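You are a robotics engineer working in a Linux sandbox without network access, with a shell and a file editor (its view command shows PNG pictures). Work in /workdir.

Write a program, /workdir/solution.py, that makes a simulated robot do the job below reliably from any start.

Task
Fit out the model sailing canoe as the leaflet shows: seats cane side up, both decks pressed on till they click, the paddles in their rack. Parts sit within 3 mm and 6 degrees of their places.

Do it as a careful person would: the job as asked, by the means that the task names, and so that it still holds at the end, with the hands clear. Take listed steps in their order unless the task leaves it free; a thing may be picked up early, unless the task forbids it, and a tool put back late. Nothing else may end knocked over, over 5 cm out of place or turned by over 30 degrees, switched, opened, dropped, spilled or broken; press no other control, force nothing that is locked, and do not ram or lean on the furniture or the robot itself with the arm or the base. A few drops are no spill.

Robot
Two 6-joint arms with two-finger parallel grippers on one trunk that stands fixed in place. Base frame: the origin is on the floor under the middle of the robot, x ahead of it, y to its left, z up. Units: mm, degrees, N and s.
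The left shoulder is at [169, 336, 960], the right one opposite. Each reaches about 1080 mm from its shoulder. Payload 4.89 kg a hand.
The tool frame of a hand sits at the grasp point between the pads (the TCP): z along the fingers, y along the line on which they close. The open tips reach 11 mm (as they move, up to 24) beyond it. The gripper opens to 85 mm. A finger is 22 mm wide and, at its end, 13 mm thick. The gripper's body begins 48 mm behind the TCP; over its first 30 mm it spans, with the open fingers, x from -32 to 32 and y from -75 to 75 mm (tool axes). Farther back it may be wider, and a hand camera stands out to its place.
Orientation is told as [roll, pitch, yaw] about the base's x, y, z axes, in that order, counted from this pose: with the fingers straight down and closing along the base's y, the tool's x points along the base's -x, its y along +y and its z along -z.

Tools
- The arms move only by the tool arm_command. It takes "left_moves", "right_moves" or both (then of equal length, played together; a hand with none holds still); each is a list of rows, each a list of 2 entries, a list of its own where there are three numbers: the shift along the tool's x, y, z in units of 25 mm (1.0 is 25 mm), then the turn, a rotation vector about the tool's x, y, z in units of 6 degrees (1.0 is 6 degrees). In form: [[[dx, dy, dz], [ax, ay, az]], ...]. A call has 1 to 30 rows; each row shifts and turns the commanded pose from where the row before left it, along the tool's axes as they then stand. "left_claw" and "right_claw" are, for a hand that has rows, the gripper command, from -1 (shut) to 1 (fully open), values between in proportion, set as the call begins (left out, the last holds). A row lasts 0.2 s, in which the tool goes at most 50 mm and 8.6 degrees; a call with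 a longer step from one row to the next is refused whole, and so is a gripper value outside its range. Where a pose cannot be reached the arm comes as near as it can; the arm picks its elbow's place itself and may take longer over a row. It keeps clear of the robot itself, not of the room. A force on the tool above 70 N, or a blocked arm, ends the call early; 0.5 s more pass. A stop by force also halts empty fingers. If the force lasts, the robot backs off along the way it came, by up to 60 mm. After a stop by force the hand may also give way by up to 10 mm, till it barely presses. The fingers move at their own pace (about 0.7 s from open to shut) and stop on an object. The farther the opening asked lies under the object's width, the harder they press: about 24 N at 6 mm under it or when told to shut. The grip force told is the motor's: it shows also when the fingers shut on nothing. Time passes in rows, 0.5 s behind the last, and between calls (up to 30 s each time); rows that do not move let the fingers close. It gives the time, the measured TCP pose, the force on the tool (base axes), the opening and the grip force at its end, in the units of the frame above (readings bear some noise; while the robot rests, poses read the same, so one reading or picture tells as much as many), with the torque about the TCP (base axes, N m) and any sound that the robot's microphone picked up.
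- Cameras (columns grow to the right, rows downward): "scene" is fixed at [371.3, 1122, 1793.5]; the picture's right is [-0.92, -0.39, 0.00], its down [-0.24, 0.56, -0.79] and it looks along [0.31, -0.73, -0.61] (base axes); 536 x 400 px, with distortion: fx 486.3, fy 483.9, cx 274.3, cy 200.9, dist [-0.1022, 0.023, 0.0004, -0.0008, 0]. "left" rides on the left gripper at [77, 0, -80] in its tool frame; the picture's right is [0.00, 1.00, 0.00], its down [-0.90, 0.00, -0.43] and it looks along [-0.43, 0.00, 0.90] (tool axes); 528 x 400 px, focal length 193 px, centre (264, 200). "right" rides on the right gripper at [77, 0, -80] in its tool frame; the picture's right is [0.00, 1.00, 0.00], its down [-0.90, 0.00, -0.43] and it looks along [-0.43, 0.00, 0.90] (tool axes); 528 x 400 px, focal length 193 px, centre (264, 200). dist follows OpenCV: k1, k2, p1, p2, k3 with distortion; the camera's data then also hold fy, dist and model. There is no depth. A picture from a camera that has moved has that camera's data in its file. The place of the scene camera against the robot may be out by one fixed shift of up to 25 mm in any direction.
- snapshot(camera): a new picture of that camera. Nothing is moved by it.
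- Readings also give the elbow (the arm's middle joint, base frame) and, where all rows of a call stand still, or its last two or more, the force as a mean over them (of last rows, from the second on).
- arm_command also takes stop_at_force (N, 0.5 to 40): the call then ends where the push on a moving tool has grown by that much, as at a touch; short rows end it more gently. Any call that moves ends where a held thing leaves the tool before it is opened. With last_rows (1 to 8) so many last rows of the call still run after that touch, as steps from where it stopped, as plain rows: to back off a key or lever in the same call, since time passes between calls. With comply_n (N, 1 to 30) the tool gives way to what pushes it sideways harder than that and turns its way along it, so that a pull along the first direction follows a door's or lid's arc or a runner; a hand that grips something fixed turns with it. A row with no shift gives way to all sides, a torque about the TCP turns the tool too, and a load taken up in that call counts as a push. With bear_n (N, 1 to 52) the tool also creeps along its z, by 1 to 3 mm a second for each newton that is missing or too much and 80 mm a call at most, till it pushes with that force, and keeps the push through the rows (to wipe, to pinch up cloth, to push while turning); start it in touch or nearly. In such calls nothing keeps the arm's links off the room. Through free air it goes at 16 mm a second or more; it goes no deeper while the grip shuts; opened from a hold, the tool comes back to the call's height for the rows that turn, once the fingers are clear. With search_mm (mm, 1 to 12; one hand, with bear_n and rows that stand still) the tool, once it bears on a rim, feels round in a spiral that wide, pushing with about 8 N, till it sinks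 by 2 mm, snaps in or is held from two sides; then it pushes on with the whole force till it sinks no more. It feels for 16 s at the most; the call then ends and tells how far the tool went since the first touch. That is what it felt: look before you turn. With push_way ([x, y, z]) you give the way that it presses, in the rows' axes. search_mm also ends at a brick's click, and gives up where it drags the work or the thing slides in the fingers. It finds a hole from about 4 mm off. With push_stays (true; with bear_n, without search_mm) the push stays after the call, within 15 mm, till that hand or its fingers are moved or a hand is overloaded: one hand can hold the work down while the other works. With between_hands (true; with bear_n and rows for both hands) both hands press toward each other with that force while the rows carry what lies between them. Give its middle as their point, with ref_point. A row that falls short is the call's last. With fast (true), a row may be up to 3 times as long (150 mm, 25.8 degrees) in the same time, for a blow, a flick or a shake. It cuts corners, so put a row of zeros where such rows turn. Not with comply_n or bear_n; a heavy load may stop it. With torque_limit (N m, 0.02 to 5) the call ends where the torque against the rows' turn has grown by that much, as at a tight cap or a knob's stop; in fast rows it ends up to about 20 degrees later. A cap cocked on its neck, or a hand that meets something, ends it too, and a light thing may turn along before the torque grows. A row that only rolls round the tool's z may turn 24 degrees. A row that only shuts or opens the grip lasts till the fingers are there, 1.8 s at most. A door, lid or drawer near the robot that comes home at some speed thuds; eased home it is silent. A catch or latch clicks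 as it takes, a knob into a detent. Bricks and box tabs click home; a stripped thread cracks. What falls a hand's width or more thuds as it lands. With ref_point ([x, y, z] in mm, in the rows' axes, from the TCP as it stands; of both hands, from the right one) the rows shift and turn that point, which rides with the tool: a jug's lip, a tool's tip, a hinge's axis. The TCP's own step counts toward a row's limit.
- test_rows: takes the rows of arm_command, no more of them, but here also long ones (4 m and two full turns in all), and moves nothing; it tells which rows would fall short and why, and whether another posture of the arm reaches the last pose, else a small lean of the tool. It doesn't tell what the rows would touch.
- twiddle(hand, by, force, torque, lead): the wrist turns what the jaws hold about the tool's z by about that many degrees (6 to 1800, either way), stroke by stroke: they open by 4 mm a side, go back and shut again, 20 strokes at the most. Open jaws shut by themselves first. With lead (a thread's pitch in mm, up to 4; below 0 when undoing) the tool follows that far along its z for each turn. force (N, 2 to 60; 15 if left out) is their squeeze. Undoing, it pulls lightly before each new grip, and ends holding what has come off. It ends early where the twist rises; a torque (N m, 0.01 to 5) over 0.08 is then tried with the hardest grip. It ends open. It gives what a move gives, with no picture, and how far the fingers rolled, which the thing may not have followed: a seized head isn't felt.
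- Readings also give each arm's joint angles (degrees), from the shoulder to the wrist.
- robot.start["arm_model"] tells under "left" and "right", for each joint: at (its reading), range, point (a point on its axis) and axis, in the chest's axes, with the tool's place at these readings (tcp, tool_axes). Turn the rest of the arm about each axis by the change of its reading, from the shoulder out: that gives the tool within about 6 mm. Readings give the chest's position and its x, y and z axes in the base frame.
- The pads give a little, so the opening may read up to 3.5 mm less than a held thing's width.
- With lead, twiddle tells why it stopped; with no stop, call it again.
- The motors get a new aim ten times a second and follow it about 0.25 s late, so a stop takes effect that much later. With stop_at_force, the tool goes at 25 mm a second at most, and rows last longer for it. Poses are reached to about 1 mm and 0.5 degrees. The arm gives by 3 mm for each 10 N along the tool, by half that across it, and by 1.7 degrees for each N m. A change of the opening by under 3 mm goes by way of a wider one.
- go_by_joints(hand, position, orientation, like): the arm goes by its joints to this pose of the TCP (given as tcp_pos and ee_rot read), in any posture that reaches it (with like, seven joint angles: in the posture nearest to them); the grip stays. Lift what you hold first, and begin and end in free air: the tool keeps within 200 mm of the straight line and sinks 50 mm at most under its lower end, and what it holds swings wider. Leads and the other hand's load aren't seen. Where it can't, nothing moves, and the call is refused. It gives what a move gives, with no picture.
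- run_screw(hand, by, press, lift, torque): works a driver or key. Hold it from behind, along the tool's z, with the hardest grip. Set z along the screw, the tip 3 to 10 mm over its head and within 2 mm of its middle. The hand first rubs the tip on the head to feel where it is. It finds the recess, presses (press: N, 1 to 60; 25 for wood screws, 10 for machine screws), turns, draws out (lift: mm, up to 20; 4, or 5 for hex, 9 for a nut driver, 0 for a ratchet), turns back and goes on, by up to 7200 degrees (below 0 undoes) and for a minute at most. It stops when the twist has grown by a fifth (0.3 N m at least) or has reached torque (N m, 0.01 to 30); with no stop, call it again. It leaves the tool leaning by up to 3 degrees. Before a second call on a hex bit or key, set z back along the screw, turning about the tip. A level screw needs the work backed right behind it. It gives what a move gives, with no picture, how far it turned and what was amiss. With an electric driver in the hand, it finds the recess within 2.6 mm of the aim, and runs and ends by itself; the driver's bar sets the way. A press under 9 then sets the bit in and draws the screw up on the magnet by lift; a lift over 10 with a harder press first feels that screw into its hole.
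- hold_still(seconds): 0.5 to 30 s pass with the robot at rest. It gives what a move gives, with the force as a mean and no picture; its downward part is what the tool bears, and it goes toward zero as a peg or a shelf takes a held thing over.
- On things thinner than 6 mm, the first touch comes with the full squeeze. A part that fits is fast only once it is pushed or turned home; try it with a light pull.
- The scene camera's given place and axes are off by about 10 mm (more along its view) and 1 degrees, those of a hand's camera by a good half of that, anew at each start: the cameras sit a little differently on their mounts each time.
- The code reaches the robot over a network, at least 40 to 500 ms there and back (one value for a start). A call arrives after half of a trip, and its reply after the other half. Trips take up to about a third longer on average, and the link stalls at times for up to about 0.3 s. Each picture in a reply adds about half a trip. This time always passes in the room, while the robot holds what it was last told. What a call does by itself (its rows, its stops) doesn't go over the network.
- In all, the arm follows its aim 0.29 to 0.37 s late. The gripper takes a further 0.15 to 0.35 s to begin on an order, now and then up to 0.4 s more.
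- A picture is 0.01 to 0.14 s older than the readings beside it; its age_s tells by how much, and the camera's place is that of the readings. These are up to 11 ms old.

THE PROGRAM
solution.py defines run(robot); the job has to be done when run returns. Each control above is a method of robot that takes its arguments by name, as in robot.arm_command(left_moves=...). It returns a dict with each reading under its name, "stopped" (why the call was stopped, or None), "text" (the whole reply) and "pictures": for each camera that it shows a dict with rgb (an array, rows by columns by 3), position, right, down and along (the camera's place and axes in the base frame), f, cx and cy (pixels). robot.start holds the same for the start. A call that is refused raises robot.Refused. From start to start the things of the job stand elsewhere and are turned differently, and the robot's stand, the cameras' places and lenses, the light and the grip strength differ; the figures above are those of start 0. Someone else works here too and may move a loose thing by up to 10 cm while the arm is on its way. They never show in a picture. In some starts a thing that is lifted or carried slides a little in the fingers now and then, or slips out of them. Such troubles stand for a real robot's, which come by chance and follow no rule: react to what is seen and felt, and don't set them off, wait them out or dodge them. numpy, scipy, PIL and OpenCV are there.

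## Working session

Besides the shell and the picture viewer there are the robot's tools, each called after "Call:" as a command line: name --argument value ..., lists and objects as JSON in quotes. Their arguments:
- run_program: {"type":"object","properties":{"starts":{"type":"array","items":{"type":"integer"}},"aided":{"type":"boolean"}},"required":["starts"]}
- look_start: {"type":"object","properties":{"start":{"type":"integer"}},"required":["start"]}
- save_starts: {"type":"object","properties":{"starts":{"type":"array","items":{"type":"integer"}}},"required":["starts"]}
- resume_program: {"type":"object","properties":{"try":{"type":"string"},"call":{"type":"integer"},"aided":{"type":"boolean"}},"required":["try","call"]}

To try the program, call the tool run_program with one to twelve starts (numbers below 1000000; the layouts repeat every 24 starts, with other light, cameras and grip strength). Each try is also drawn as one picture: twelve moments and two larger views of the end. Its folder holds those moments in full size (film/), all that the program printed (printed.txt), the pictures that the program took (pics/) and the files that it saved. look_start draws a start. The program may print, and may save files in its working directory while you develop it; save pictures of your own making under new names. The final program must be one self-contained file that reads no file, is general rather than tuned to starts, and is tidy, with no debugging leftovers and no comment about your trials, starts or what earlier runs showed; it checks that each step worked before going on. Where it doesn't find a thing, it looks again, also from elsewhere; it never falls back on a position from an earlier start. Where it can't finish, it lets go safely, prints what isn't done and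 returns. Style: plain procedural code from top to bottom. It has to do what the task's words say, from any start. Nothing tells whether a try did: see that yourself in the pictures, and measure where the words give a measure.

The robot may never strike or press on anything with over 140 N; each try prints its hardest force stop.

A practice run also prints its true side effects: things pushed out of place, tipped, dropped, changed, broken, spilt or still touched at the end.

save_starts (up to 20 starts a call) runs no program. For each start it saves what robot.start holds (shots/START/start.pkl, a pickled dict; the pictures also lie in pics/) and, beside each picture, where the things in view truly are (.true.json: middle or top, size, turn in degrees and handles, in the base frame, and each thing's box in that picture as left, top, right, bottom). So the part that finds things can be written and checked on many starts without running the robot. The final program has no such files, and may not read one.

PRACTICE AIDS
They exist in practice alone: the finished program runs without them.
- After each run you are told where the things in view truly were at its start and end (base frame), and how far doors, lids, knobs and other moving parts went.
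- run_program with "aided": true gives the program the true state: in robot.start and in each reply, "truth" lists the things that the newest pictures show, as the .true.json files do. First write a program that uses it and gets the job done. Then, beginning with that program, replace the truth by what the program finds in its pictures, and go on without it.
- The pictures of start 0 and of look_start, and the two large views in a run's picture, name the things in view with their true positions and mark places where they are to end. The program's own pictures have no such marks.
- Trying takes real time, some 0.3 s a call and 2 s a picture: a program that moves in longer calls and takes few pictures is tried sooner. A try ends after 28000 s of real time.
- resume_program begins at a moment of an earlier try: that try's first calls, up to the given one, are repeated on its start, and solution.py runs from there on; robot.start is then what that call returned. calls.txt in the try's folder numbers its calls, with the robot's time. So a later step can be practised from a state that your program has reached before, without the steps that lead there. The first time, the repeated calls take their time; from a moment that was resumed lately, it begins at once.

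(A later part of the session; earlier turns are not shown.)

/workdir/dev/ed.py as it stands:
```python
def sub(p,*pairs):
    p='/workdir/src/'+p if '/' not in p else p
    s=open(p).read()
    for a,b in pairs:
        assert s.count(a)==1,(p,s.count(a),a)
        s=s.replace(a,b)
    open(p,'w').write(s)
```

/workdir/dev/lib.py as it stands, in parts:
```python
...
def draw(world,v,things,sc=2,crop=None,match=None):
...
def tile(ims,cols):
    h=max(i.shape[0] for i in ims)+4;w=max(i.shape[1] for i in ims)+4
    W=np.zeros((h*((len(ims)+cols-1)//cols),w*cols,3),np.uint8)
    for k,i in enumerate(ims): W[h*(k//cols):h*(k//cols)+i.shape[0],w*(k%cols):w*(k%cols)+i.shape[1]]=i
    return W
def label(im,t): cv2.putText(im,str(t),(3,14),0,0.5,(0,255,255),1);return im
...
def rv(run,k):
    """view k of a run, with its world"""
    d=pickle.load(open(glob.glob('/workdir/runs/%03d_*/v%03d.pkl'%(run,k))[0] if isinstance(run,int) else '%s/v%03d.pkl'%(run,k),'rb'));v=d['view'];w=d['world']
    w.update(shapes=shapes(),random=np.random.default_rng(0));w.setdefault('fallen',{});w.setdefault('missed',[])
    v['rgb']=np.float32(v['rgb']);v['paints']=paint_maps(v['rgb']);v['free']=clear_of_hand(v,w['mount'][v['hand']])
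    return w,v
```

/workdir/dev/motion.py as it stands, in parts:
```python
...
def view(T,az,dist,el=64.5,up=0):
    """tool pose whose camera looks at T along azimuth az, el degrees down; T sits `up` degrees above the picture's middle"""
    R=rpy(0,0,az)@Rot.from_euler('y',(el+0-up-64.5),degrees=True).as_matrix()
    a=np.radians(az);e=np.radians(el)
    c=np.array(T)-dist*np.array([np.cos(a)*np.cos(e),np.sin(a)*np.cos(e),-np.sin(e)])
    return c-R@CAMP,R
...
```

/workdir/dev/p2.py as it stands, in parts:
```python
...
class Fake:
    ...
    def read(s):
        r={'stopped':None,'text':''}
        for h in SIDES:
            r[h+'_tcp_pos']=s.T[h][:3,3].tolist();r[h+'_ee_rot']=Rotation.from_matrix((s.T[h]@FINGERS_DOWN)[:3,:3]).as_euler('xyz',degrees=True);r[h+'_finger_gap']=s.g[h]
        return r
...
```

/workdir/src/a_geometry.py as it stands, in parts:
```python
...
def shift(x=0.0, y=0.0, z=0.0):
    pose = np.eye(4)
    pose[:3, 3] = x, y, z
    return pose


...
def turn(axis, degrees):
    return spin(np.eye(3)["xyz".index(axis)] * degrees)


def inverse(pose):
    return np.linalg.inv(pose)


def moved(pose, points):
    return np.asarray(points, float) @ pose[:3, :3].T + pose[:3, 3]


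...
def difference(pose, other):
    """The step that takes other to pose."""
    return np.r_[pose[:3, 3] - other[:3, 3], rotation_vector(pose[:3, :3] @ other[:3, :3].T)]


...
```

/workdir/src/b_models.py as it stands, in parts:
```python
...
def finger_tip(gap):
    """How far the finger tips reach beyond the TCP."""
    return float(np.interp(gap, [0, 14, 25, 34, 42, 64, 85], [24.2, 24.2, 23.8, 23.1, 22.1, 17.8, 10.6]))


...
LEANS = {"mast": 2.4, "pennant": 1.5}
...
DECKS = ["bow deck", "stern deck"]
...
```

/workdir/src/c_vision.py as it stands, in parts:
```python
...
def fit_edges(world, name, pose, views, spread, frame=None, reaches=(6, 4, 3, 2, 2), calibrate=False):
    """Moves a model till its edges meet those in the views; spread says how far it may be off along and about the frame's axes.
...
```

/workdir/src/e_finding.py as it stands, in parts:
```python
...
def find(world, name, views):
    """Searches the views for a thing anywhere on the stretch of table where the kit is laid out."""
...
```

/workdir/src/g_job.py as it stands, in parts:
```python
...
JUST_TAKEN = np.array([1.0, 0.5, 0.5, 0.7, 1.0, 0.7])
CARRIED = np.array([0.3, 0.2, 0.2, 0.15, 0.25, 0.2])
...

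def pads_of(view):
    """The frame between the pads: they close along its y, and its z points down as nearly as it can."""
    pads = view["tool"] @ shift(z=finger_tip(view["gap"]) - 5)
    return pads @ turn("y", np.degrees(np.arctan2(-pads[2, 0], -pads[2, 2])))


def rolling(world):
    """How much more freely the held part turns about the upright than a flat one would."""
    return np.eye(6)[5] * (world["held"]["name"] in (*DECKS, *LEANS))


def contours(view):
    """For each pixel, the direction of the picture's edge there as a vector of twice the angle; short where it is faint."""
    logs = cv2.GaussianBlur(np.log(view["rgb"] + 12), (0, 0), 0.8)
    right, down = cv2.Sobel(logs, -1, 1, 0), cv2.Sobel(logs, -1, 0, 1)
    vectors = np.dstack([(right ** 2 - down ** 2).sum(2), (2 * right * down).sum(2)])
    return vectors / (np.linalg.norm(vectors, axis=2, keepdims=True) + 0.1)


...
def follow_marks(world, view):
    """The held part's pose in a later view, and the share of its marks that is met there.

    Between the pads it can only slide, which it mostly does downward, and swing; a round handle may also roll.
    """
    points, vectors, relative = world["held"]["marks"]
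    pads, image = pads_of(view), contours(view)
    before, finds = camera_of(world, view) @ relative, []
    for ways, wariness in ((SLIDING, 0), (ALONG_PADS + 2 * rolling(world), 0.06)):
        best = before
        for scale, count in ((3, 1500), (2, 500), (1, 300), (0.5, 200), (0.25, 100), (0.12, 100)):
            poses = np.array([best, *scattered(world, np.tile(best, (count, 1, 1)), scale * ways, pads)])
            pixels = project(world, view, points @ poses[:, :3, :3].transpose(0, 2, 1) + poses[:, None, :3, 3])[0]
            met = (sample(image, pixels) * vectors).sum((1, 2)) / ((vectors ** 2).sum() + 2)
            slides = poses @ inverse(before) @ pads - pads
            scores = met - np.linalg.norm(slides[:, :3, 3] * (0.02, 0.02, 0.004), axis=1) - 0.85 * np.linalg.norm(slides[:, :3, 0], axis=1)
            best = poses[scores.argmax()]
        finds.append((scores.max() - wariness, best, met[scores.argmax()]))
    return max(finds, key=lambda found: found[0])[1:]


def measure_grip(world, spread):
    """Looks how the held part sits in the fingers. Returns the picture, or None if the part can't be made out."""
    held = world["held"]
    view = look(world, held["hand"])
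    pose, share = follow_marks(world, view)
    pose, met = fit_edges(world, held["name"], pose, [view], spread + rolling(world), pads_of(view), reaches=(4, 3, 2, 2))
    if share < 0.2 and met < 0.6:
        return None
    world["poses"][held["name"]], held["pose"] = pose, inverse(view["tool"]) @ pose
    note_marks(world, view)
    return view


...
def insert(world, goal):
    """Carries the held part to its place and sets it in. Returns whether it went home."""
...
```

```bash
cd /workdir; awk '/===== mast thwart/{f=1} /===== bow deck/{f=0} f' runs/027_start106/log.txt | cut -c1-200 | (head -32; echo ...; tail -42); cat dev/g1.py; cat dev/v2.py; cat dev/lib.py
```

```text
[ 527 1401 p77] ===== mast thwart
[ 540 1419 p79] near bow deck [995.9 -97.1 741.4] hd -157 tilt 1 moved 0.6/0.1 met 0.82 col 0.78 [77, 78]
[ 540 1420 p79] plan bow deck ('right', 'cost 3.1 w 16 open 28', array([991.2, -96.8, 777.9,  -2.4, -24.3,  -6.8]), 'to', array([ 696. , -121.1,  851.8,   20.8,  -12. ,   60.1]), 'tip 0')
[ 566 1452 p82]    grip share 0.70/464 change [-1.  -0.4 -0.1  0.  -0.1  0.2] met 0.81
[ 566 1452 p82] take bow deck gap 15.3
[ 574 1467 p83]    grip share 0.46/493 change [-0.1 -0.3 -0.2 -0.8  0.1 -1.8] met 0.42
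[ 574 1468 p83]    aim [ 0.3 -0.   0.  -0.   0.   0. ]
[ 577 1477 p84]    grip share 0.59/431 change [ 0.1  0.2  0.  -0.1 -0.  -0.1] met 0.53
[ 577 1477 p84]    aim [ 0.1 -0.1  0.  -0.   0.   0. ]
[ 593 1498 p84]    bear 3 off [-0.5 -0.2  4.1 -0.  -0.2 -0.2] F [-0.43, -0.03, 2.79]
[ 593 1498 p84] ** not home 
[ 597 1505 p85]    grip share 0.64/496 change [-0.5 -0.2 -0.3 -0.3 -0.1 -0.9] met 0.50
[ 597 1506 p85]    aim [ 0.2 -0.1 -0.   0.   0.   0. ]
[ 600 1511 p86]    grip share 0.63/430 change [-0.3  0.   0.2  0.   0.   0.2] met 0.56
[ 600 1512 p86]    aim [ 0.3  0.1  0.  -0.   0.   0. ]
[ 621 1533 p86]    bear 3 off [ 0.5  0.4  4.5  0.3  0.5 -0.4] F [-0.31, 0.01, 2.69]
[ 621 1533 p86] ** not home 
[ 625 1538 p87]    grip share 0.61/496 change [ 0.5 -0.1  0.2 -0.2 -0.  -0.4] met 0.54
[ 625 1538 p87]    aim [ 0.2 -0.1 -0.   0.   0.   0. ]
[ 627 1542 p88]    grip share 0.59/438 change [-0.3 -0.3 -0.3  0.1 -0.   0. ] met 0.54
[ 627 1542 p88]    aim [ 0.4  0.   0.  -0.   0.   0. ]
[ 647 1562 p88]    bear 3 off [-0.5 -0.2  4.5 -0.  -0.1  0.1] F [-0.34, 0.04, 2.85]
[ 647 1562 p88] ** not home 
[ 651 1568 p89]    grip share 0.65/480 change [ 0.1  0.1 -0.1 -0.4 -0.1 -0.7] met 0.53
[ 651 1568 p89]    aim [ 0.4 -0.   0.  -0.   0.   0.1]
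[ 654 1574 p90]    grip share 0.62/430 change [-0.1 -0.2  0.1  0.2  0.   0.5] met 0.54
[ 654 1575 p90]    aim [ 0.3 -0.   0.  -0.   0.   0. ]
[ 669 1590 p90]    bear 3 off [-0.4  0.2  4.5  0.1 -0.   0.4] F [-0.24, -0.12, 2.86]
[ 669 1590 p90] ** not home 
[ 672 1598 p91]    grip share 0.66/486 change [ 0.3  0.  -0.2 -0.2  0.  -0.4] met 0.53
[ 672 1598 p91]    aim [ 0.2 -0.1 -0.   0.   0.   0. ]
[ 676 1606 p92]    grip share 0.67/497 change [-0.3  0.1  0.   0.2 -0.1  0.3] met 0.59
...
[ 988 2054 p121]    grip share 0.61/446 change [-0.2 -0.1  0.4  0.1  0.   0.1] met 0.54
[ 988 2054 p121]    aim [ 0.4 -0.   0.  -0.   0.   0.1]
[ 991 2059 p122]    grip share 0.59/455 change [ 0.1  0.4 -0.1 -0.1 -0.  -0.2] met 0.52
[ 991 2059 p122]    aim [ 0.1  0.   0.  -0.   0.   0. ]
[1004 2078 p122]    bear 3 off [ 1.7  2.5  6.8  0.1 -0.1 -0.1] F [-0.47, 0.19, 2.65]
[1004 2078 p122] ** not home 
[1008 2084 p123]    grip share 0.62/451 change [ 0.1 -0.1  0.1  0.  -0.1  0.1] met 0.58
[1008 2084 p123]    aim [ 0.3 -0.   0.  -0.   0.   0. ]
[1011 2089 p124]    grip share 0.62/453 change [-0.1 -0.  -0.1  0.1 -0.   0.2] met 0.51
[1011 2089 p124]    aim [ 0.3  0.1  0.  -0.   0.   0. ]
[1029 2115 p124]    bear 3 off [-1.1 -2.3  6.1 -0.2  0.4  0.1] F [-0.08, 0.16, 2.67]
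[1029 2115 p124] ** not home 
[1031 2117 p124] ** insert failed
[1040 2127 p124]    ! right ['stop_at_force'] ['stopped in row 13 (right hand): the force on the tool changed by as much as was asked; the commanded pose now '] gap 15.3 [873.8, 15.8, 783.3]
[1044 2130 p124] set down [878.1  21.8 741.1]
[1080 2163 p132] hull True (array([698.1,  59.8, 741.3]), np.float64(0.06)) [array([-4.2,  1.9, -8. , -0.2,  0.5, -0.1]), array([4.5, 4. , 5.5, 0.1, 0.5, 0.2])]
[1080 2166 p132] near rest [902.6 353.6 740.9] hd 100 tilt 0 moved 0.1/0.1 met 0.79 col 0.89 [124, 125, 126, 127]
[1080 2167 p132] near block [ 887.2 -250.2  740.9] hd -96 tilt 0 moved 0.2/0.1 met 0.81 col 0.90 [124, 125, 126, 127]
[1080 2168 p132] near leaflet [1145.4  122.8  746.5] hd 0 tilt 0 moved 0.3/0.2 met 0.90 col 0.85 [124, 125, 126, 127]
[1080 2171 p132] near bow deck [879.4  22.1 741.6] hd -97 tilt 0 moved 6.4/7.4 met 0.87 col 0.83 [124, 125, 126, 127]
[1080 2172 p132] near stern deck [883.8 147.3 741.3] hd 70 tilt 1 moved 0.3/0.2 met 0.90 col 0.85 [124, 125, 126, 127]
[1080 2173 p132] near fore paddle [ 886.7 -250.6  746.5] hd -6 tilt 2 moved 0.7/0.6 met 0.85 col 0.57 [124, 125, 126, 127]
[1080 2174 p132] near aft paddle [ 882.6 -291.1  746.4] hd -6 tilt 2 moved 0.6/0.4 met 0.86 col 0.68 [124, 125, 126, 127]
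[1080 2175 p132] near mast [ 891.4 -206.1  747. ] hd 84 tilt 4 moved 0.8/0.3 met 0.83 col 0.70 [124, 125, 126, 127]
[1080 2176 p132] near pennant [ 878.2 -334.6  746.4] hd -97 tilt 2 moved 0.9/1.0 met 0.83 col 0.44 [124, 125, 126, 127]
[1080 2179 p132] near rest [902.6 353.6 740.8] hd 100 tilt 1 moved 0.0/0.0 met 0.79 col 0.89 [124, 125, 126, 127]
[1080 2179 p132] survey: missing []
[1104 2195 p134] near bow deck [879.5  22.1 741.4] hd -98 tilt 0 moved 0.3/0.0 met 0.78 col 0.76 [132, 133]
[1104 2195 p134] plan bow deck ('left', 'cost 0.3 w 16 open 28', array([877.5,  22.5, 777.3,  -1.7, -11.8,  -7.5]), 'to', array([ 696.1, -117.2,  851.2,    0. ,  -12. ,    0.1]), 'tip 0')
[1127 2216 p137]    grip share 0.76/481 change [-0.1 -0.  -0.   0.  -0.2 -0.6] met 0.81
[1127 2216 p137] take bow deck gap 15.8
[1132 2222 p138]    grip share 0.51/481 SLID [ 0.4 -0.   0.4  0.  -0.  -0. ] change [-0.2 -0.6 -0.4 -0.5  0.  -2.4] met 0.50
[1132 2222 p138]    aim [-0.3  0.  -0.   0.  -0.  -0. ]
[1135 2227 p139]    grip share 0.65/468 change [-0.2  0.1 -0.1 -0.2  0.  -1.2] met 0.49
[1135 2227 p139]    aim [-0.   0.1 -0.  -0.   0.   0. ]
[1146 2238 p139]    bear 3 off [-0.2  0.1  1.1  0.2 -0.3  0.1] F [2.7, 1.4, 2.21]
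[1148 2242 p139]    ! left ['bear_n'] ['heard: snap'] gap 15.8 [694.8, -117.0, 848.8]
[1148 2242 p139]    bear 6 off [ 0.1 -0.5 -0.4  0.1 -0.4  0.1] F [1.96, 1.41, 5.14]
[1151 2246 p139]    bear 2 off [ 0.1 -0.5 -0.4  0.1 -0.3  0.1] F [3.07, 1.15, 2.21]
[1151 2246 p139]    home 
[1156 2250 p139] insert
[1162 2256 p141] seated bow deck [-0.1  0.  -0.7  0.3 -1.   0.1] met 0.57 col 0.65 [139, 140]
# g1.py run start name worldk k... : search for a fallen part in dumped views
from lib import *
d='/workdir/runs/%03d_start%s'%(int(sys.argv[1]),sys.argv[2]);n=sys.argv[3];w,_=rv(d,int(sys.argv[4]))
V=[rv(d,int(k))[1] for k in sys.argv[5:]];w['poses'].pop(n,None);w['held']=None;w['fallen'].setdefault(n,shift(*map(float,os.environ.get('AT','0 0 0').split())))
for s in range(int(os.environ.get('K',3))):
    w['random']=np.random.default_rng(s);t=time.time();f=find(w,n,V)
    print(moved(f[0],w['shapes'][n]['middle']),f[0][2,:3],'met %.2f col %.2f  %.0fs'%(*f[1:],time.time()-t))
E_=evidence_for(w,n,V);p=np.bincount(w['shapes'][n]['few faces'][:,7].astype(int)).argmax()
ims=[draw(w,v,{n:f[0]},1,None) for v in V[:3]]+[cv2.cvtColor(np.uint8(e[0][p].astype(int)+128),cv2.COLOR_GRAY2BGR) for e in E_[:3]]
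cv2.imwrite('/tmp/a.png',tile(ims,3))
# v2.py run start k... : plain crops round the held part
from lib import *
d='/workdir/runs/%03d_start%s'%(int(sys.argv[1]),sys.argv[2]);ims=[];R=int(os.environ.get('R',110));S=int(os.environ.get('S',3));n=os.environ.get('N')
for k in map(int,sys.argv[3:]):
    w,v=rv(d,k);n=n or w['held']['name'];T=w['poses'][n]
    c=project(w,v,moved(T,w['shapes'][n]['middle']))[0]
    im=draw(w,v,{n:T} if os.environ.get('E') else {},S,None)
    ims.append(label(cv2.getRectSubPix(im,(R*S,R*S),(float(round(c[0]*S)+.5),float(round(c[1]*S)+.5))),k))
cv2.imwrite('/tmp/a.png',tile(ims,int(os.environ.get('C',3))))
import glob,pickle,sys,time,os
for _f in sorted(glob.glob('/workdir/src/[a-y]_*.py')): exec(compile(open(_f).read(),_f,'exec'))
np.set_printoptions(precision=2,suppress=True,linewidth=200)
def rpyT(p,r):
    T=np.eye(4);T[:3,:3]=Rotation.from_euler('xyz',r,degrees=True).as_matrix()@np.diag([-1.,1,-1]);T[:3,3]=p;return T
def loadv(f,world=None):
    d=pickle.load(open(f,'rb'));p=d['pic'];r=d['r'];h=d['h']
    told=np.eye(4);told[:3,:3]=Rotation.from_matrix(np.stack([p['right'],p['down'],p['along']],1)).as_matrix();told[:3,3]=p['position']
    v=dict(hand=h,rgb=np.float32(p['rgb']),told=told,tool=rpyT(r[h+'_tcp_pos'],r[h+'_ee_rot']),gap=r[h+'_finger_gap'],f=p['f'],centre=np.array([p['cx']-.5,p['cy']-.5]),name=f,truth=d.get('truth'))
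    v['paints']=paint_maps(v['rgb']);v['free']=clear_of_hand(v,world['mount'][h] if world else np.eye(4))
    return v
def draw(world,v,things,sc=2,crop=None,match=None):
    im=cv2.resize(np.uint8(v['rgb'])[...,::-1],None,fx=sc,fy=sc,interpolation=cv2.INTER_CUBIC)
    im=np.ascontiguousarray(im);allp=[]
    for n,T in things.items():
        e,o=visible_edges(world,v,n,T)
        px=project(world,v,moved(T,e[:,:3]))[0];allp.append(project(world,v,moved(T,world['shapes'][n]['corners']))[0])
        for (x,y),oo in zip((px+.5)*sc-.5,o): cv2.circle(im,(int(x*16),int(y*16)),10 if sc>2 else 4,(255,0,255) if oo else (255,255,0),-1,cv2.LINE_AA,4)
    if crop:
        c=(np.vstack(allp).min(0)+np.vstack(allp).max(0))/2 if isinstance(crop,int) else crop[1:]
        r=crop if isinstance(crop,int) else crop[0]
        im=cv2.getRectSubPix(im,(int(r*sc),int(r*sc)),(float(round(c[0]*sc)+.5),float(round(c[1]*sc)+.5)))
    return im
def tile(ims,cols):
    h=max(i.shape[0] for i in ims)+4;w=max(i.shape[1] for i in ims)+4
    W=np.zeros((h*((len(ims)+cols-1)//cols),w*cols,3),np.uint8)
    for k,i in enumerate(ims): W[h*(k//cols):h*(k//cols)+i.shape[0],w*(k%cols):w*(k%cols)+i.shape[1]]=i
    return W
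def label(im,t): cv2.putText(im,str(t),(3,14),0,0.5,(0,255,255),1);return im
def truth(s): return pickle.load(open('/workdir/data/%d/truth.pk'%s,'rb'))
def edge_report(recs,shape,groups=None):
    """recs: (edges, outline, offset, weight, lever in the model's frame). Prints how each edge should move."""
    e,o,off,w,lv=[np.concatenate([r[i] for r in recs]) for i in range(5)]
    ids=e[:,14].astype(int) if groups is None else groups(e)
    for k in np.unique(ids):
      for oo in (True,False):
        m=(ids==k)&(w>0.06)&(o==oo)
        if m.sum()<25: continue
        d=np.zeros(3)
        for sc in (1,.7,.5,.5):
            W=w[m]/(1+((off[m]-lv[m]@d)/sc)**2);A=lv[m].T*W
            d=np.linalg.solve(A@lv[m]+np.eye(3)*W.sum()*0.003,A@off[m])
        r=off[m]-lv[m]@d
        print(k,'out' if oo else 'cre','at',e[m,:3].mean(0).round(1),'n',m.sum(),'frac %.2f'%(m.sum()/((ids==k)&(o==oo)).sum()),'move',d,'bias %.2f mad %.2f w %.2f'%(np.median(off[m]),np.median(np.abs(r)),w[m].mean()))
TN={'short seat':'short seat','long seat':'long seat','yoke':'carrying yoke','mast thwart':'mast thwart','floor board':'floor board','bow deck':'bow deck','stern deck':'stern deck','rest':'parts rest','block':'parts block','leaflet':'canoe leaflet','hull':'canoe hull'}
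def true_poses(s):
    T=truth(s);P={}
    for n,k in TN.items():
        if k not in T: continue
        t=T[k];c=t['centre'];y=t['yaw']
        if n=='hull': P[n]=shift(c[0]-24,c[1],740)
        elif n in('rest','block'): P[n]=shift(c[0],c[1],740)@turn('z',y)
        elif n=='leaflet': P[n]=shift(c[0],c[1],740)@turn('z',y+90)
        elif 'deck' in n: P[n]=shift(c[0],c[1],c[2]-12)@turn('z',y+180*('stern' in n))@shift(-2)
        elif n=='floor board': P[n]=shift(*c)@turn('z',y)
        else: P[n]=shift(*c)@turn('z',y+90)
    if 'block' in P:
        for n,T_ in IN_BLOCK.items(): P[n]=P['block']@T_
    return P
_SH=None
def shapes():
    global _SH
    if _SH is None:
        key=hash_src=open('/workdir/src/a_geometry.py').read()+open('/workdir/src/b_models.py').read()
        try:
            k,_SH=pickle.load(open('/tmp/shapes.pkl','rb'));assert k==key
        except Exception:
            _SH=build_shapes();pickle.dump((key,_SH),open('/tmp/shapes.pkl','wb'))
    return _SH
def calworld(s):
    T,m=pickle.load(open('/workdir/dev/cal.pkl','rb'))[s]
    return dict(shapes=shapes(),poses={'hull':T},mount=m,random=np.random.default_rng(0),table=T[2,3],held=None,fitted=[],missed=[],fallen={},**{'put in':set()})
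def views(s,w,pat='s??'): return [loadv(f,w) for f in sorted(glob.glob('/workdir/data/%d/%s.pkl'%(s,pat)))]
def symdiff(n,A,B):
    c=[np.eye(4)]
    if n in PLANKS or n in('rest','block') or 'paddle' in n: c.append(turn('z',180))
    return min((apart(A@k,B) for k in c),key=lambda a:a[1])
def rv(run,k):
    """view k of a run, with its world"""
    d=pickle.load(open(glob.glob('/workdir/runs/%03d_*/v%03d.pkl'%(run,k))[0] if isinstance(run,int) else '%s/v%03d.pkl'%(run,k),'rb'));v=d['view'];w=d['world']
    w.update(shapes=shapes(),random=np.random.default_rng(0));w.setdefault('fallen',{});w.setdefault('missed',[])
    v['rgb']=np.float32(v['rgb']);v['paints']=paint_maps(v['rgb']);v['free']=clear_of_hand(v,w['mount'][v['hand']])
    return w,v
```

```bash
cd /workdir/dev; export OMP_NUM_THREADS=1 OPENBLAS_NUM_THREADS=1; cat > y1.py <<'EOF'
# y1.py run start... : yaw seeds for held decks
from lib import *
import re
for s in map(int,sys.argv[2:]):
    d='/workdir/runs/%03d_start%d'%(int(sys.argv[1]),s);L=open(d+'/log.txt').read()
    ks=[int(k)-1 for k in re.findall(r' p(\d+)\]    grip share',L)];shown=0
    for k in ks:
        w,v=rv(d,k);h=w['held']
        if not h or h['name'] not in DECKS: continue
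        shown+=1
        if 8<shown<44 and s==106: continue
        n=h['name'];pose,share=follow_marks(w,v);out=[]
        for a in (0,-8,-4,4,8):
            p,met=fit_edges(w,n,pose@turn('z',a),[v],CARRIED+rolling(w),pads_of(v),reaches=(4,3,2,2))
            out.append((met,difference(p,pose)))
        b=max(out,key=lambda o:o[0])
        print(s,n,k,'share %.2f'%share,'plain %.2f yaw %.1f'%(out[0][0],out[0][1][5]),'| best %.2f'%b[0],b[1].round(1),'<<<' if b[0]>out[0][0]+0.05 else '')
EOF
python3 y1.py 27 106 100 101 102; N="bow deck" E=1 S=4 R=130 python3 v2.py 27 106 81 82 84 136 137 138
```

```text
106 bow deck 81 share 0.70 plain 0.72 yaw -0.4 | best 0.72 [ 0.6 -0.2  0.3  0.  -0.  -0.4] 
106 bow deck 82 share 0.46 plain 0.37 yaw 2.0 | best 0.43 [ 0.2  0.1  0.1  0.  -0.   4.4] <<<
106 bow deck 83 share 0.59 plain 0.54 yaw 0.1 | best 0.54 [ 0.2  0.2  0.1  0.  -0.   0.1] 
106 bow deck 84 share 0.64 plain 0.50 yaw 1.0 | best 0.50 [ 0.1 -0.   0.1 -0.  -0.   1. ] 
106 bow deck 85 share 0.63 plain 0.56 yaw -0.2 | best 0.56 [ 0.1  0.   0.1  0.  -0.  -0.2] 
106 bow deck 86 share 0.61 plain 0.54 yaw 0.4 | best 0.54 [ 0.  -0.1  0.  -0.  -0.   0.4] 
106 bow deck 87 share 0.59 plain 0.53 yaw -0.0 | best 0.53 [ 0.1 -0.   0.   0.  -0.  -0. ] 
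106 bow deck 88 share 0.65 plain 0.51 yaw 0.8 | best 0.51 [-0.  -0.1  0.  -0.  -0.   0.8] 
106 bow deck 136 share 0.76 plain 0.77 yaw 0.7 | best 0.77 [ 0.  -0.3  0.  -0.  -0.   0.7] 
106 bow deck 137 share 0.51 plain 0.50 yaw 2.5 | best 0.57 [-0.1 -0.2  0.  -0.   0.   4.4] <<<
106 bow deck 138 share 0.65 plain 0.44 yaw 1.3 | best 0.52 [-0.1 -0.1  0.  -0.   0.   3.3] <<<
106 stern deck 145 share 0.90 plain 0.80 yaw -0.2 | best 0.80 [-0.2 -0.1 -0.   0.   0.  -0.2] 
106 stern deck 146 share 0.77 plain 0.79 yaw 0.0 | best 0.79 [-0.   0.1  0.  -0.  -0.   0. ] 
106 stern deck 147 share 0.85 plain 0.76 yaw 0.1 | best 0.76 [-0.  -0.   0.  -0.   0.   0.1] 
100 bow deck 75 share 0.89 plain 0.52 yaw 0.2 | best 0.52 [-0.1 -0.  -0.  -0.  -0.   0.2] 
100 bow deck 76 share 0.58 plain 0.63 yaw -0.1 | best 0.63 [-0.1  0.1  0.   0.  -0.   3.5] 
100 bow deck 77 share 0.69 plain 0.58 yaw -0.6 | best 0.58 [-0.1  0.   0.   0.   0.  -0.6] 
100 stern deck 84 share 0.89 plain 0.84 yaw -0.4 | best 0.84 [-0.1 -0.  -0.1  0.   0.  -0.4] 
100 stern deck 85 share 0.75 plain 0.79 yaw 0.1 | best 0.79 [ 0.   0.  -0.  -0.  -0.   0.1] 
100 stern deck 86 share 0.75 plain 0.77 yaw 0.1 | best 0.77 [-0.   0.  -0.  -0.  -0.   0.1] 
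101 bow deck 75 share 0.86 plain 0.58 yaw -0.9 | best 0.58 [ 0.3  0.   0.   0.  -0.  -0.9] 
101 bow deck 76 share 0.67 plain 0.77 yaw -0.0 | best 0.77 [ 0.1 -0.1 -0.   0.  -0.  -0. ] 
101 bow deck 77 share 0.83 plain 0.71 yaw -0.0 | best 0.71 [ 0. -0. -0. -0. -0. -0.] 
101 stern deck 84 share 0.91 plain 0.61 yaw 0.1 | best 0.61 [ 0.1  0.   0.  -0.  -0.   0.1] 
101 stern deck 85 share 0.67 plain 0.68 yaw 0.2 | best 0.68 [ 0.   0.   0.   0.  -0.   0.2] 
101 stern deck 86 share 0.68 plain 0.75 yaw 0.1 | best 0.75 [ 0.   0.   0.  -0.  -0.   0.1] 
102 bow deck 108 share 0.84 plain 0.45 yaw -0.4 | best 0.45 [ 0.   0.  -0.   0.   0.  -0.4] 
102 bow deck 109 share 0.34 plain 0.63 yaw 0.1 | best 0.63 [-0.  -0.1 -0.  -0.   0.   0.1] 
102 bow deck 110 share 0.80 plain 0.71 yaw -0.1 | best 0.71 [-0.   0.1  0.   0.   0.  -0.1] 
102 stern deck 117 share 0.85 plain 0.63 yaw 0.1 | best 0.63 [-0.1  0.1 -0.1  0.   0.   0.1] 
102 stern deck 118 share 0.67 plain 0.65 yaw 0.3 | best 0.65 [ 0.   0.1 -0.   0.  -0.   0.3] 
102 stern deck 119 share 0.73 plain 0.75 yaw 0.2 | best 0.75 [-0.1  0.1  0.  -0.   0.   0.2] 
```

View /tmp/a.png

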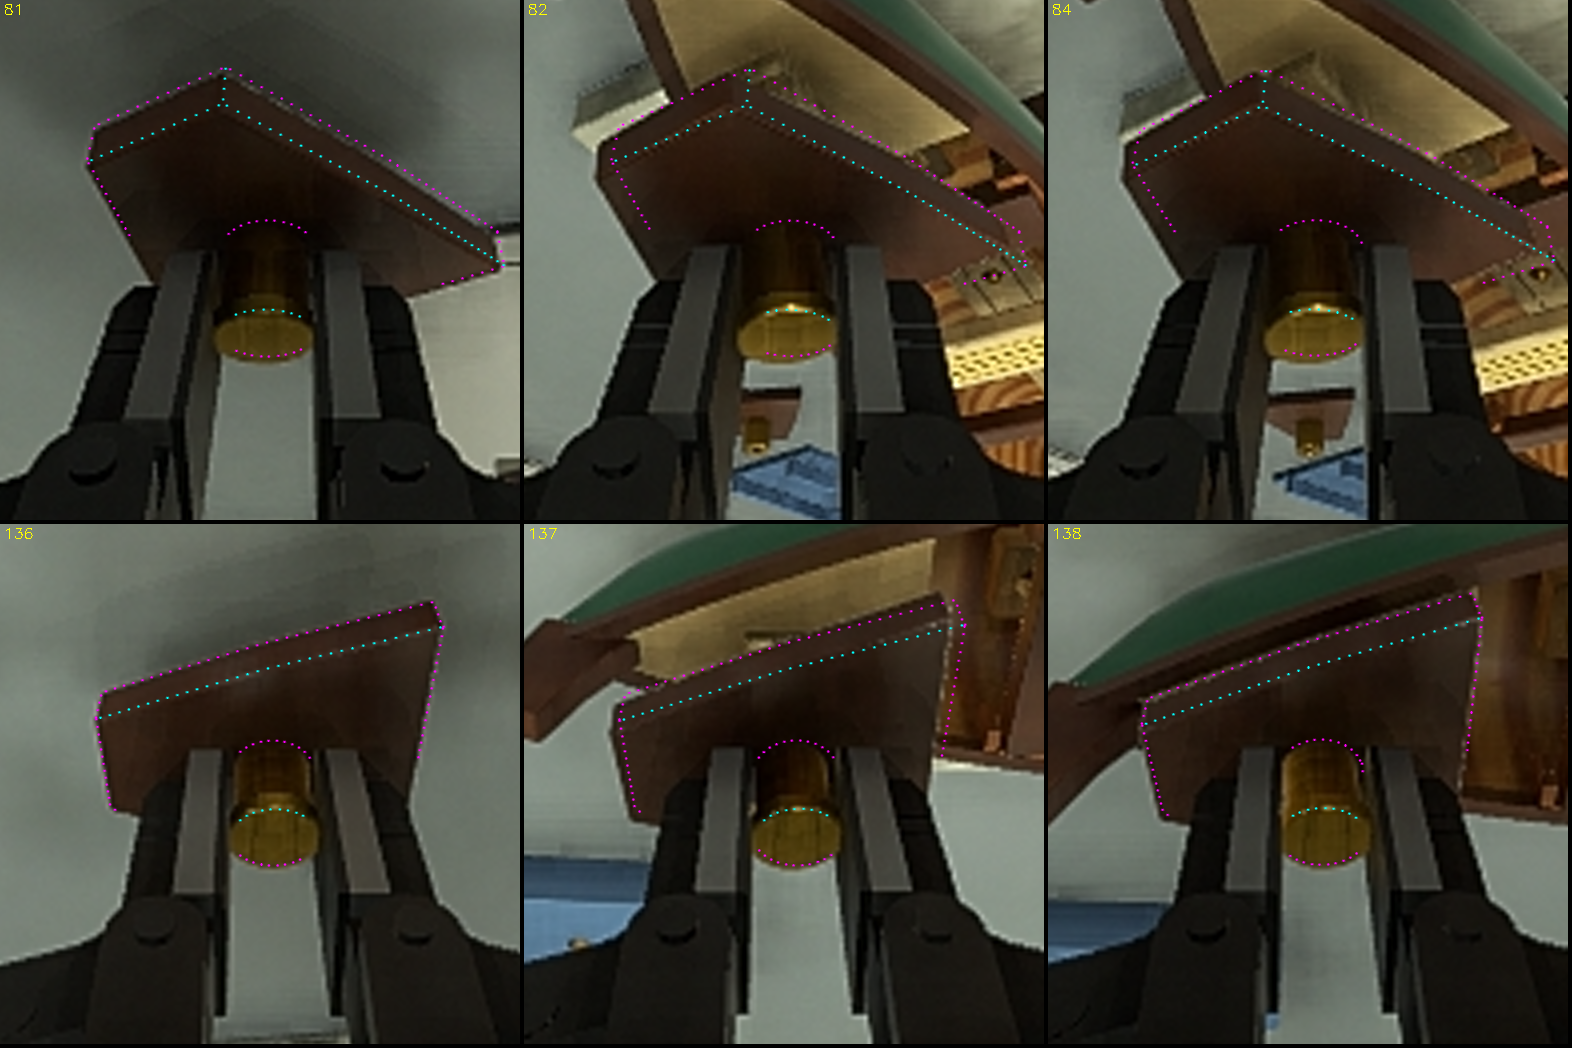

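```bash
cd /workdir/dev; export OMP_NUM_THREADS=1 OPENBLAS_NUM_THREADS=1; cat > y2.py <<'EOF'
# y2.py run start... : free tilt for held decks
from lib import *
import re
ims=[]
for s in map(int,sys.argv[2:]):
    d='/workdir/runs/%03d_start%d'%(int(sys.argv[1]),s);L=open(d+'/log.txt').read()
    ks=[int(k)-1 for k in re.findall(r' p(\d+)\]    grip share',L)];shown=0
    for k in ks:
        w,v=rv(d,k);h=w['held']
        if not h or h['name'] not in DECKS: continue
        shown+=1
        if 5<shown<44 and s==106: continue
        n=h['name'];pose,share=follow_marks(w,v);out=[];head=pads_of(v).copy();head[:3,3]=moved(pose,(0,0,22))
        p0,m0=fit_edges(w,n,pose,[v],CARRIED+rolling(w),pads_of(v),reaches=(4,3,2,2))
        for a in (0,-8,-4,4,8):
          for b in (0,-4,4):
            p,met=fit_edges(w,n,head@turn('x',a)@turn('z',b)@inverse(head)@pose,[v],CARRIED+[0,0,0,2,0,1],head,reaches=(4,3,2,2))
            out.append((met,difference(inverse(head)@p@inverse(pose)@head,np.eye(4)),p))
        b=max(out,key=lambda o:o[0])
        print(s,n,k,'share %.2f'%share,'plain %.2f'%m0,'free %.2f'%out[0][0],out[0][1].round(1),'| best %.2f'%b[0],b[1].round(1),'tilt %.1f'%np.degrees(np.arccos(b[2][2,2])),'<<<' if b[0]>m0+0.07 else '')
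        if s==106 and k in (81,82,84,136,137,138): ims.append(label(draw(w,v,{n:b[2]},4,130),k))
if ims: cv2.imwrite('/tmp/a.png',tile(ims,3))
EOF
python3 y2.py 27 106 100 101 102 103 104
```

```text
106 bow deck 81 share 0.70 plain 0.72 free 0.72 [-0.6 -0.1 -0.3  0.  -0.   0.4] | best 0.72 [-0.6 -0.1 -0.3  0.  -0.   0.4] tilt 0.6 
106 bow deck 82 share 0.46 plain 0.37 free 0.59 [-0.3 -0.2 -0.1  5.4 -0.  -0.6] | best 0.62 [-0.2 -0.1 -0.2  6.2 -0.  -0.1] tilt 6.1 <<<
106 bow deck 83 share 0.59 plain 0.54 free 0.60 [-0.3 -0.2 -0.1  4.8 -0.1  1. ] | best 0.65 [-0.1  0.  -0.1  7.4 -0.3  3.1] tilt 7.3 <<<
106 bow deck 84 share 0.64 plain 0.50 free 0.53 [ 0.  -0.2 -0.   3.8 -0.   0.1] | best 0.65 [ 0.1 -0.  -0.   6.8 -0.3  2.7] tilt 7.0 <<<
106 bow deck 85 share 0.63 plain 0.56 free 0.59 [-0.  -0.1 -0.   4.3 -0.1  1.2] | best 0.68 [ 0.1 -0.  -0.   6.  -0.2  3.2] tilt 6.2 <<<
106 bow deck 136 share 0.76 plain 0.77 free 0.79 [-0.1 -0.1  0.   1.  -0.  -0.2] | best 0.79 [-0.1 -0.2  0.1  0.7  0.  -0.3] tilt 0.9 
106 bow deck 137 share 0.51 plain 0.50 free 0.70 [ 0.1 -0.   0.1  3.2 -0.  -1.3] | best 0.75 [-0.  -0.1 -0.   2.7  0.1 -2.9] tilt 2.7 <<<
106 bow deck 138 share 0.65 plain 0.44 free 0.59 [ 0.2 -0.   0.   2.5  0.  -0.2] | best 0.62 [ 0.1  0.   0.   2.9  0.  -0.1] tilt 2.9 <<<
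106 stern deck 145 share 0.90 plain 0.80 free 0.82 [ 0.2  0.1  0.  -1.   0.  -0.3] | best 0.82 [ 0.2  0.1  0.  -1.   0.  -0.3] tilt 0.6 
106 stern deck 146 share 0.77 plain 0.79 free 0.79 [-0.1  0.  -0.   0.  -0.  -0. ] | best 0.79 [-0.1  0.  -0.   0.  -0.  -0. ] tilt 0.2 
106 stern deck 147 share 0.85 plain 0.76 free 0.76 [ 0.   0.  -0.  -0.1  0.  -0.2] | best 0.76 [ 0.   0.  -0.  -0.1  0.  -0.2] tilt 0.2 
100 bow deck 75 share 0.89 plain 0.52 free 0.46 [ 0.1 -0.   0.   1.   0.  -0.2] | best 0.61 [ 0.1 -0.   0.   3.5  0.   0.6] tilt 3.1 <<<
100 bow deck 76 share 0.58 plain 0.63 free 0.57 [ 0.1  0.1  0.  -2.6  0.   0.3] | best 0.63 [-0.1  0.  -0.  -0.8 -0.  -3.9] tilt 0.8 
100 bow deck 77 share 0.69 plain 0.58 free 0.65 [ 0.2  0.   0.  -1.6  0.   0.5] | best 0.65 [ 0.1 -0.1 -0.  -2.9 -0.  -0.1] tilt 2.8 <<<
100 stern deck 84 share 0.89 plain 0.84 free 0.84 [ 0.1  0.   0.1 -0.6 -0.   0.1] | best 0.84 [ 0.1  0.   0.1 -0.6 -0.   0.1] tilt 0.2 
100 stern deck 85 share 0.75 plain 0.79 free 0.79 [-0.   0.   0.   0.1  0.  -0.1] | best 0.79 [-0.  -0.1  0.  -0.7  0.  -0.5] tilt 0.6 
100 stern deck 86 share 0.75 plain 0.77 free 0.77 [-0.  0.  0.  0.  0. -0.] | best 0.78 [-0.   0.1  0.   0.8  0.   0.4] tilt 0.9 
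101 bow deck 75 share 0.86 plain 0.58 free 0.77 [-0.1  0.1  0.  -2.7 -0.  -0.9] | best 0.79 [-0.1  0.1  0.1 -3.3 -0.1 -1.6] tilt 2.8 <<<
101 bow deck 76 share 0.67 plain 0.77 free 0.77 [-0.1  0.   0.  -0.3 -0.  -0.2] | best 0.77 [-0.1  0.1  0.   0.5  0.   0.3] tilt 0.4 
101 bow deck 77 share 0.83 plain 0.71 free 0.70 [-0.   0.   0.  -0.1 -0.  -0. ] | best 0.70 [-0.   0.1  0.   0.7  0.   0.4] tilt 0.6 
101 stern deck 84 share 0.91 plain 0.61 free 0.66 [-0.   0.1 -0.  -1.5 -0.  -0.2] | best 0.67 [-0.  -0.1  0.  -3.   0.  -0.8] tilt 3.6 
101 stern deck 85 share 0.67 plain 0.68 free 0.68 [ 0.  -0.  -0.  -0.1  0.  -0.2] | best 0.68 [ 0.  -0.  -0.  -0.1  0.  -0.2] tilt 0.4 
101 stern deck 86 share 0.68 plain 0.75 free 0.75 [ 0.  -0.  -0.  -0.3 -0.  -0.1] | best 0.76 [-0.  -0.1 -0.  -0.9 -0.  -0.3] tilt 1.1 
102 bow deck 108 share 0.84 plain 0.45 free 0.57 [ 0.1  0.   0.  -1.8  0.   0. ] | best 0.58 [ 0.1 -0.   0.  -2.6  0.  -0.3] tilt 2.1 <<<
102 bow deck 109 share 0.34 plain 0.63 free 0.63 [ 0.1 -0.   0.  -0.   0.  -0.1] | best 0.63 [0.  0.1 0.  5.4 0.  0.5] tilt 5.4 
102 bow deck 110 share 0.80 plain 0.71 free 0.62 [-0.   0.  -0.  -0.7 -0.   0.2] | best 0.71 [-0.1  0.1  0.   0.8  0.   0.4] tilt 0.8 
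102 stern deck 117 share 0.85 plain 0.63 free 0.64 [ 0.1  0.   0.1 -0.2  0.  -0.2] | best 0.67 [ 0.1 -0.1  0.1 -1.1  0.1 -0.6] tilt 1.4 
102 stern deck 118 share 0.67 plain 0.65 free 0.61 [ 0.1 -0.   0.  -0.   0.  -0.3] | best 0.64 [ 0.1  0.  -0.   3.5  0.   0.1] tilt 3.3 
102 stern deck 119 share 0.73 plain 0.75 free 0.75 [ 0.1 -0.  -0.   0.3  0.  -0.2] | best 0.75 [ 0.1 -0.  -0.   0.3  0.  -0.2] tilt 0.1 
103 bow deck 86 share 0.85 plain 0.70 free 0.70 [-0.   0.1 -0.  -0.3  0.  -0.6] | best 0.70 [-0.   0.1 -0.  -0.3  0.  -0.6] tilt 0.8 
103 bow deck 87 share 0.73 plain 0.62 free 0.66 [-0.1  0.1 -0.1 -0.8 -0.  -0.2] | best 0.66 [-0.1  0.1 -0.1 -0.8 -0.  -0.2] tilt 1.0 
103 bow deck 88 share 0.79 plain 0.63 free 0.64 [-0.   0.  -0.  -0.5  0.  -0.3] | best 0.64 [-0.   0.  -0.  -0.5  0.  -0.3] tilt 0.6 
103 stern deck 95 share 0.83 plain 0.78 free 0.79 [ 0.3 -0.   0.   0.6 -0.  -0.1] | best 0.79 [ 0.3 -0.   0.   0.6 -0.  -0.1] tilt 0.8 
103 stern deck 96 share 0.80 plain 0.82 free 0.82 [-0.  -0.  -0.   0.1 -0.   0. ] | best 0.82 [-0.  -0.  -0.   0.1 -0.   0. ] tilt 0.3 
103 stern deck 97 share 0.76 plain 0.79 free 0.79 [-0. -0. -0.  0. -0. -0.] | best 0.79 [-0.   0.1 -0.   0.8  0.   0.5] tilt 0.9 
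104 bow deck 75 share 0.87 plain 0.72 free 0.74 [ 0.1 -0.   0.   1.   0.1  0.1] | best 0.74 [0.1 0.  0.  1.7 0.1 0.5] tilt 2.0 
104 bow deck 76 share 0.80 plain 0.71 free 0.71 [-0.  -0.  -0.   0.3 -0.   0.2] | best 0.71 [-0.  -0.  -0.   0.3 -0.   0.2] tilt 0.3 
104 bow deck 77 share 0.85 plain 0.69 free 0.69 [-0.  -0.  -0.   0.2 -0.   0.1] | best 0.69 [-0.  -0.  -0.   0.2 -0.   0.1] tilt 0.2 
104 stern deck 84 share 0.90 plain 0.80 free 0.81 [ 0.2  0.   0.1 -0.8 -0.  -0.2] | best 0.81 [ 0.2  0.   0.1 -0.8 -0.  -0.2] tilt 1.3 
104 stern deck 85 share 0.75 plain 0.83 free 0.83 [-0.   0.   0.  -0.1 -0.  -0.1] | best 0.83 [-0.   0.   0.  -0.1 -0.  -0.1] tilt 0.4 
104 stern deck 86 share 0.82 plain 0.83 free 0.83 [ 0.   0.   0.  -0.1 -0.  -0.1] | best 0.83 [ 0.   0.   0.  -0.1 -0.  -0.1] tilt 0.3 
```

View /tmp/a.png

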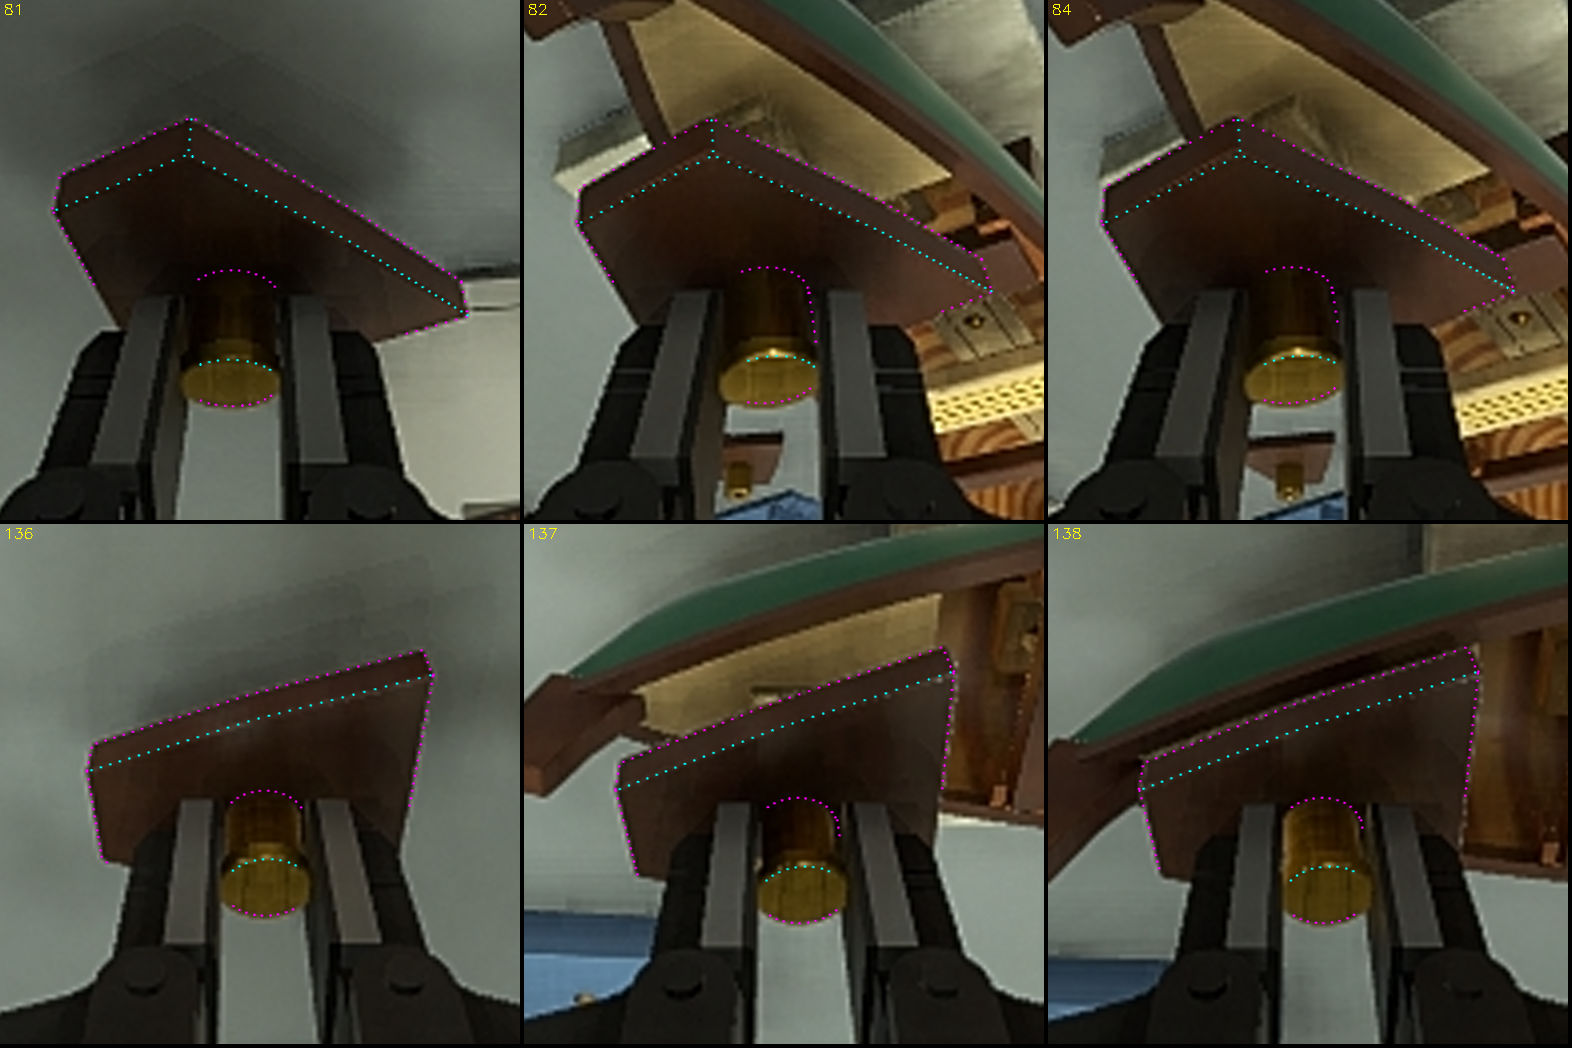

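```bash
cd /workdir; export OMP_NUM_THREADS=1 OPENBLAS_NUM_THREADS=1; cat > /tmp/e1.py <<'EOF'
import sys; sys.path.insert(0,'dev')
from ed import sub
sub('g_job.py',
('''def pads_of(view):
    """The frame between the pads: they close along its y, and its z points down as nearly as it can."""
    pads = view["tool"] @ shift(z=finger_tip(view["gap"]) - 5)
''','''def pads_of(world, view):
    """The frame in which the pads touch the held part: they close along its y, and its z points down as nearly as it can."""
    pads = view["tool"] @ shift(z=finger_tip(view["gap"]) - (12 if world["held"]["name"] in DECKS else 5))
'''),
('''    """How much more freely the held part turns about the upright than a flat one would."""
    return np.eye(6)[5] * (world["held"]["name"] in (*DECKS, *LEANS))
''','''    """How much more freely the held part turns than a flat one would: round handles roll, and the bow deck rocks on its knob's head."""
    name = world["held"]["name"]
    return np.array([0, 0, 0, name == "bow deck", 0, name in (*DECKS, *LEANS)])
'''),
('pads, image = pads_of(view), contours(view)','pads, image = pads_of(world, view), contours(view)'),
('0.85 * np.linalg.norm(slides[:, :3, 0], axis=1)','0.6 * np.linalg.norm(slides[:, :3, :3], axis=(1, 2))'),
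('spread + rolling(world), pads_of(view), reaches','spread + rolling(world), pads_of(world, view), reaches'),
)
EOF
python3 /tmp/e1.py; sed -i 's/pads_of(v)/pads_of(w, v)/' dev/wrap.py; cd dev; cat > y3.py <<'EOF'
# y3.py run start... : measure_grip for held bow decks, chained from the lift on
from lib import *
import re
for s in map(int,sys.argv[2:]):
    d='/workdir/runs/%03d_start%d'%(int(sys.argv[1]),s);L=open(d+'/log.txt').read()
    ks=[int(k)-1 for k in re.findall(r' p(\d+)\]    grip share',L)];shown=0;prev=None;held=None;out=[]
    first=[int(k)-1 for k in re.findall(r' p(\d+)\] take bow deck',L)]
    for k in ks:
        w,v=rv(d,k);h=w['held']
        if not h or h['name']!='bow deck': continue
        shown+=1
        if 5<shown<44 and s==106: continue
        old=h['pose'].copy()
        if k not in first: w['held']=held
        else: start=old
        look=lambda w,hand:v
        share=follow_marks(w,v)[1]
        r=measure_grip(w,JUST_TAKEN if k in first else CARRIED);held=w['held'];p=w['poses']['bow deck']
        met=fit_edges(w,'bow deck',p,[v],CARRIED/5,reaches=(2,))[1];P=pads_of(w,v)
        dd=difference(inverse(P)@p@inverse(v['tool']@start)@P,np.eye(4))
        out.append('%d sh %.2f met %.2f rock %.1f roll %.1f y %.1f'%(k,share,met,dd[3],dd[5],dd[1]))
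    print(s,' | '.join(out),' presses',len(re.findall('bear 3',L[L.find('take bow deck'):L.find('===== bow deck')])))
EOF
python3 y3.py 27 100 101 102 103 104 105 106 107 108 109 110 111;  python3 y3.py 26 112 113 114 115 116 117 118 119 120 121 122 123
```

```text
Traceback (most recent call last):
  File "/workdir/dev/y3.py", line 18, in <module>
    r=measure_grip(w,JUST_TAKEN if k in first else CARRIED);held=w['held'];p=w['poses']['bow deck']
  File "/workdir/src/g_job.py", line 84, in measure_grip
    view = look(world, held["hand"])
  File "/workdir/src/e_finding.py", line 16, in look
    picture = world["robot"].snapshot(camera=hand)["pictures"][hand]
              ~~~~~^^^^^^^^^
KeyError: 'robot'
Traceback (most recent call last):
  File "/workdir/dev/y3.py", line 18, in <module>
    r=measure_grip(w,JUST_TAKEN if k in first else CARRIED);held=w['held'];p=w['poses']['bow deck']
  File "/workdir/src/g_job.py", line 84, in measure_grip
    view = look(world, held["hand"])
  File "/workdir/src/e_finding.py", line 16, in look
    picture = world["robot"].snapshot(camera=hand)["pictures"][hand]
              ~~~~~^^^^^^^^^
KeyError: 'robot'
```

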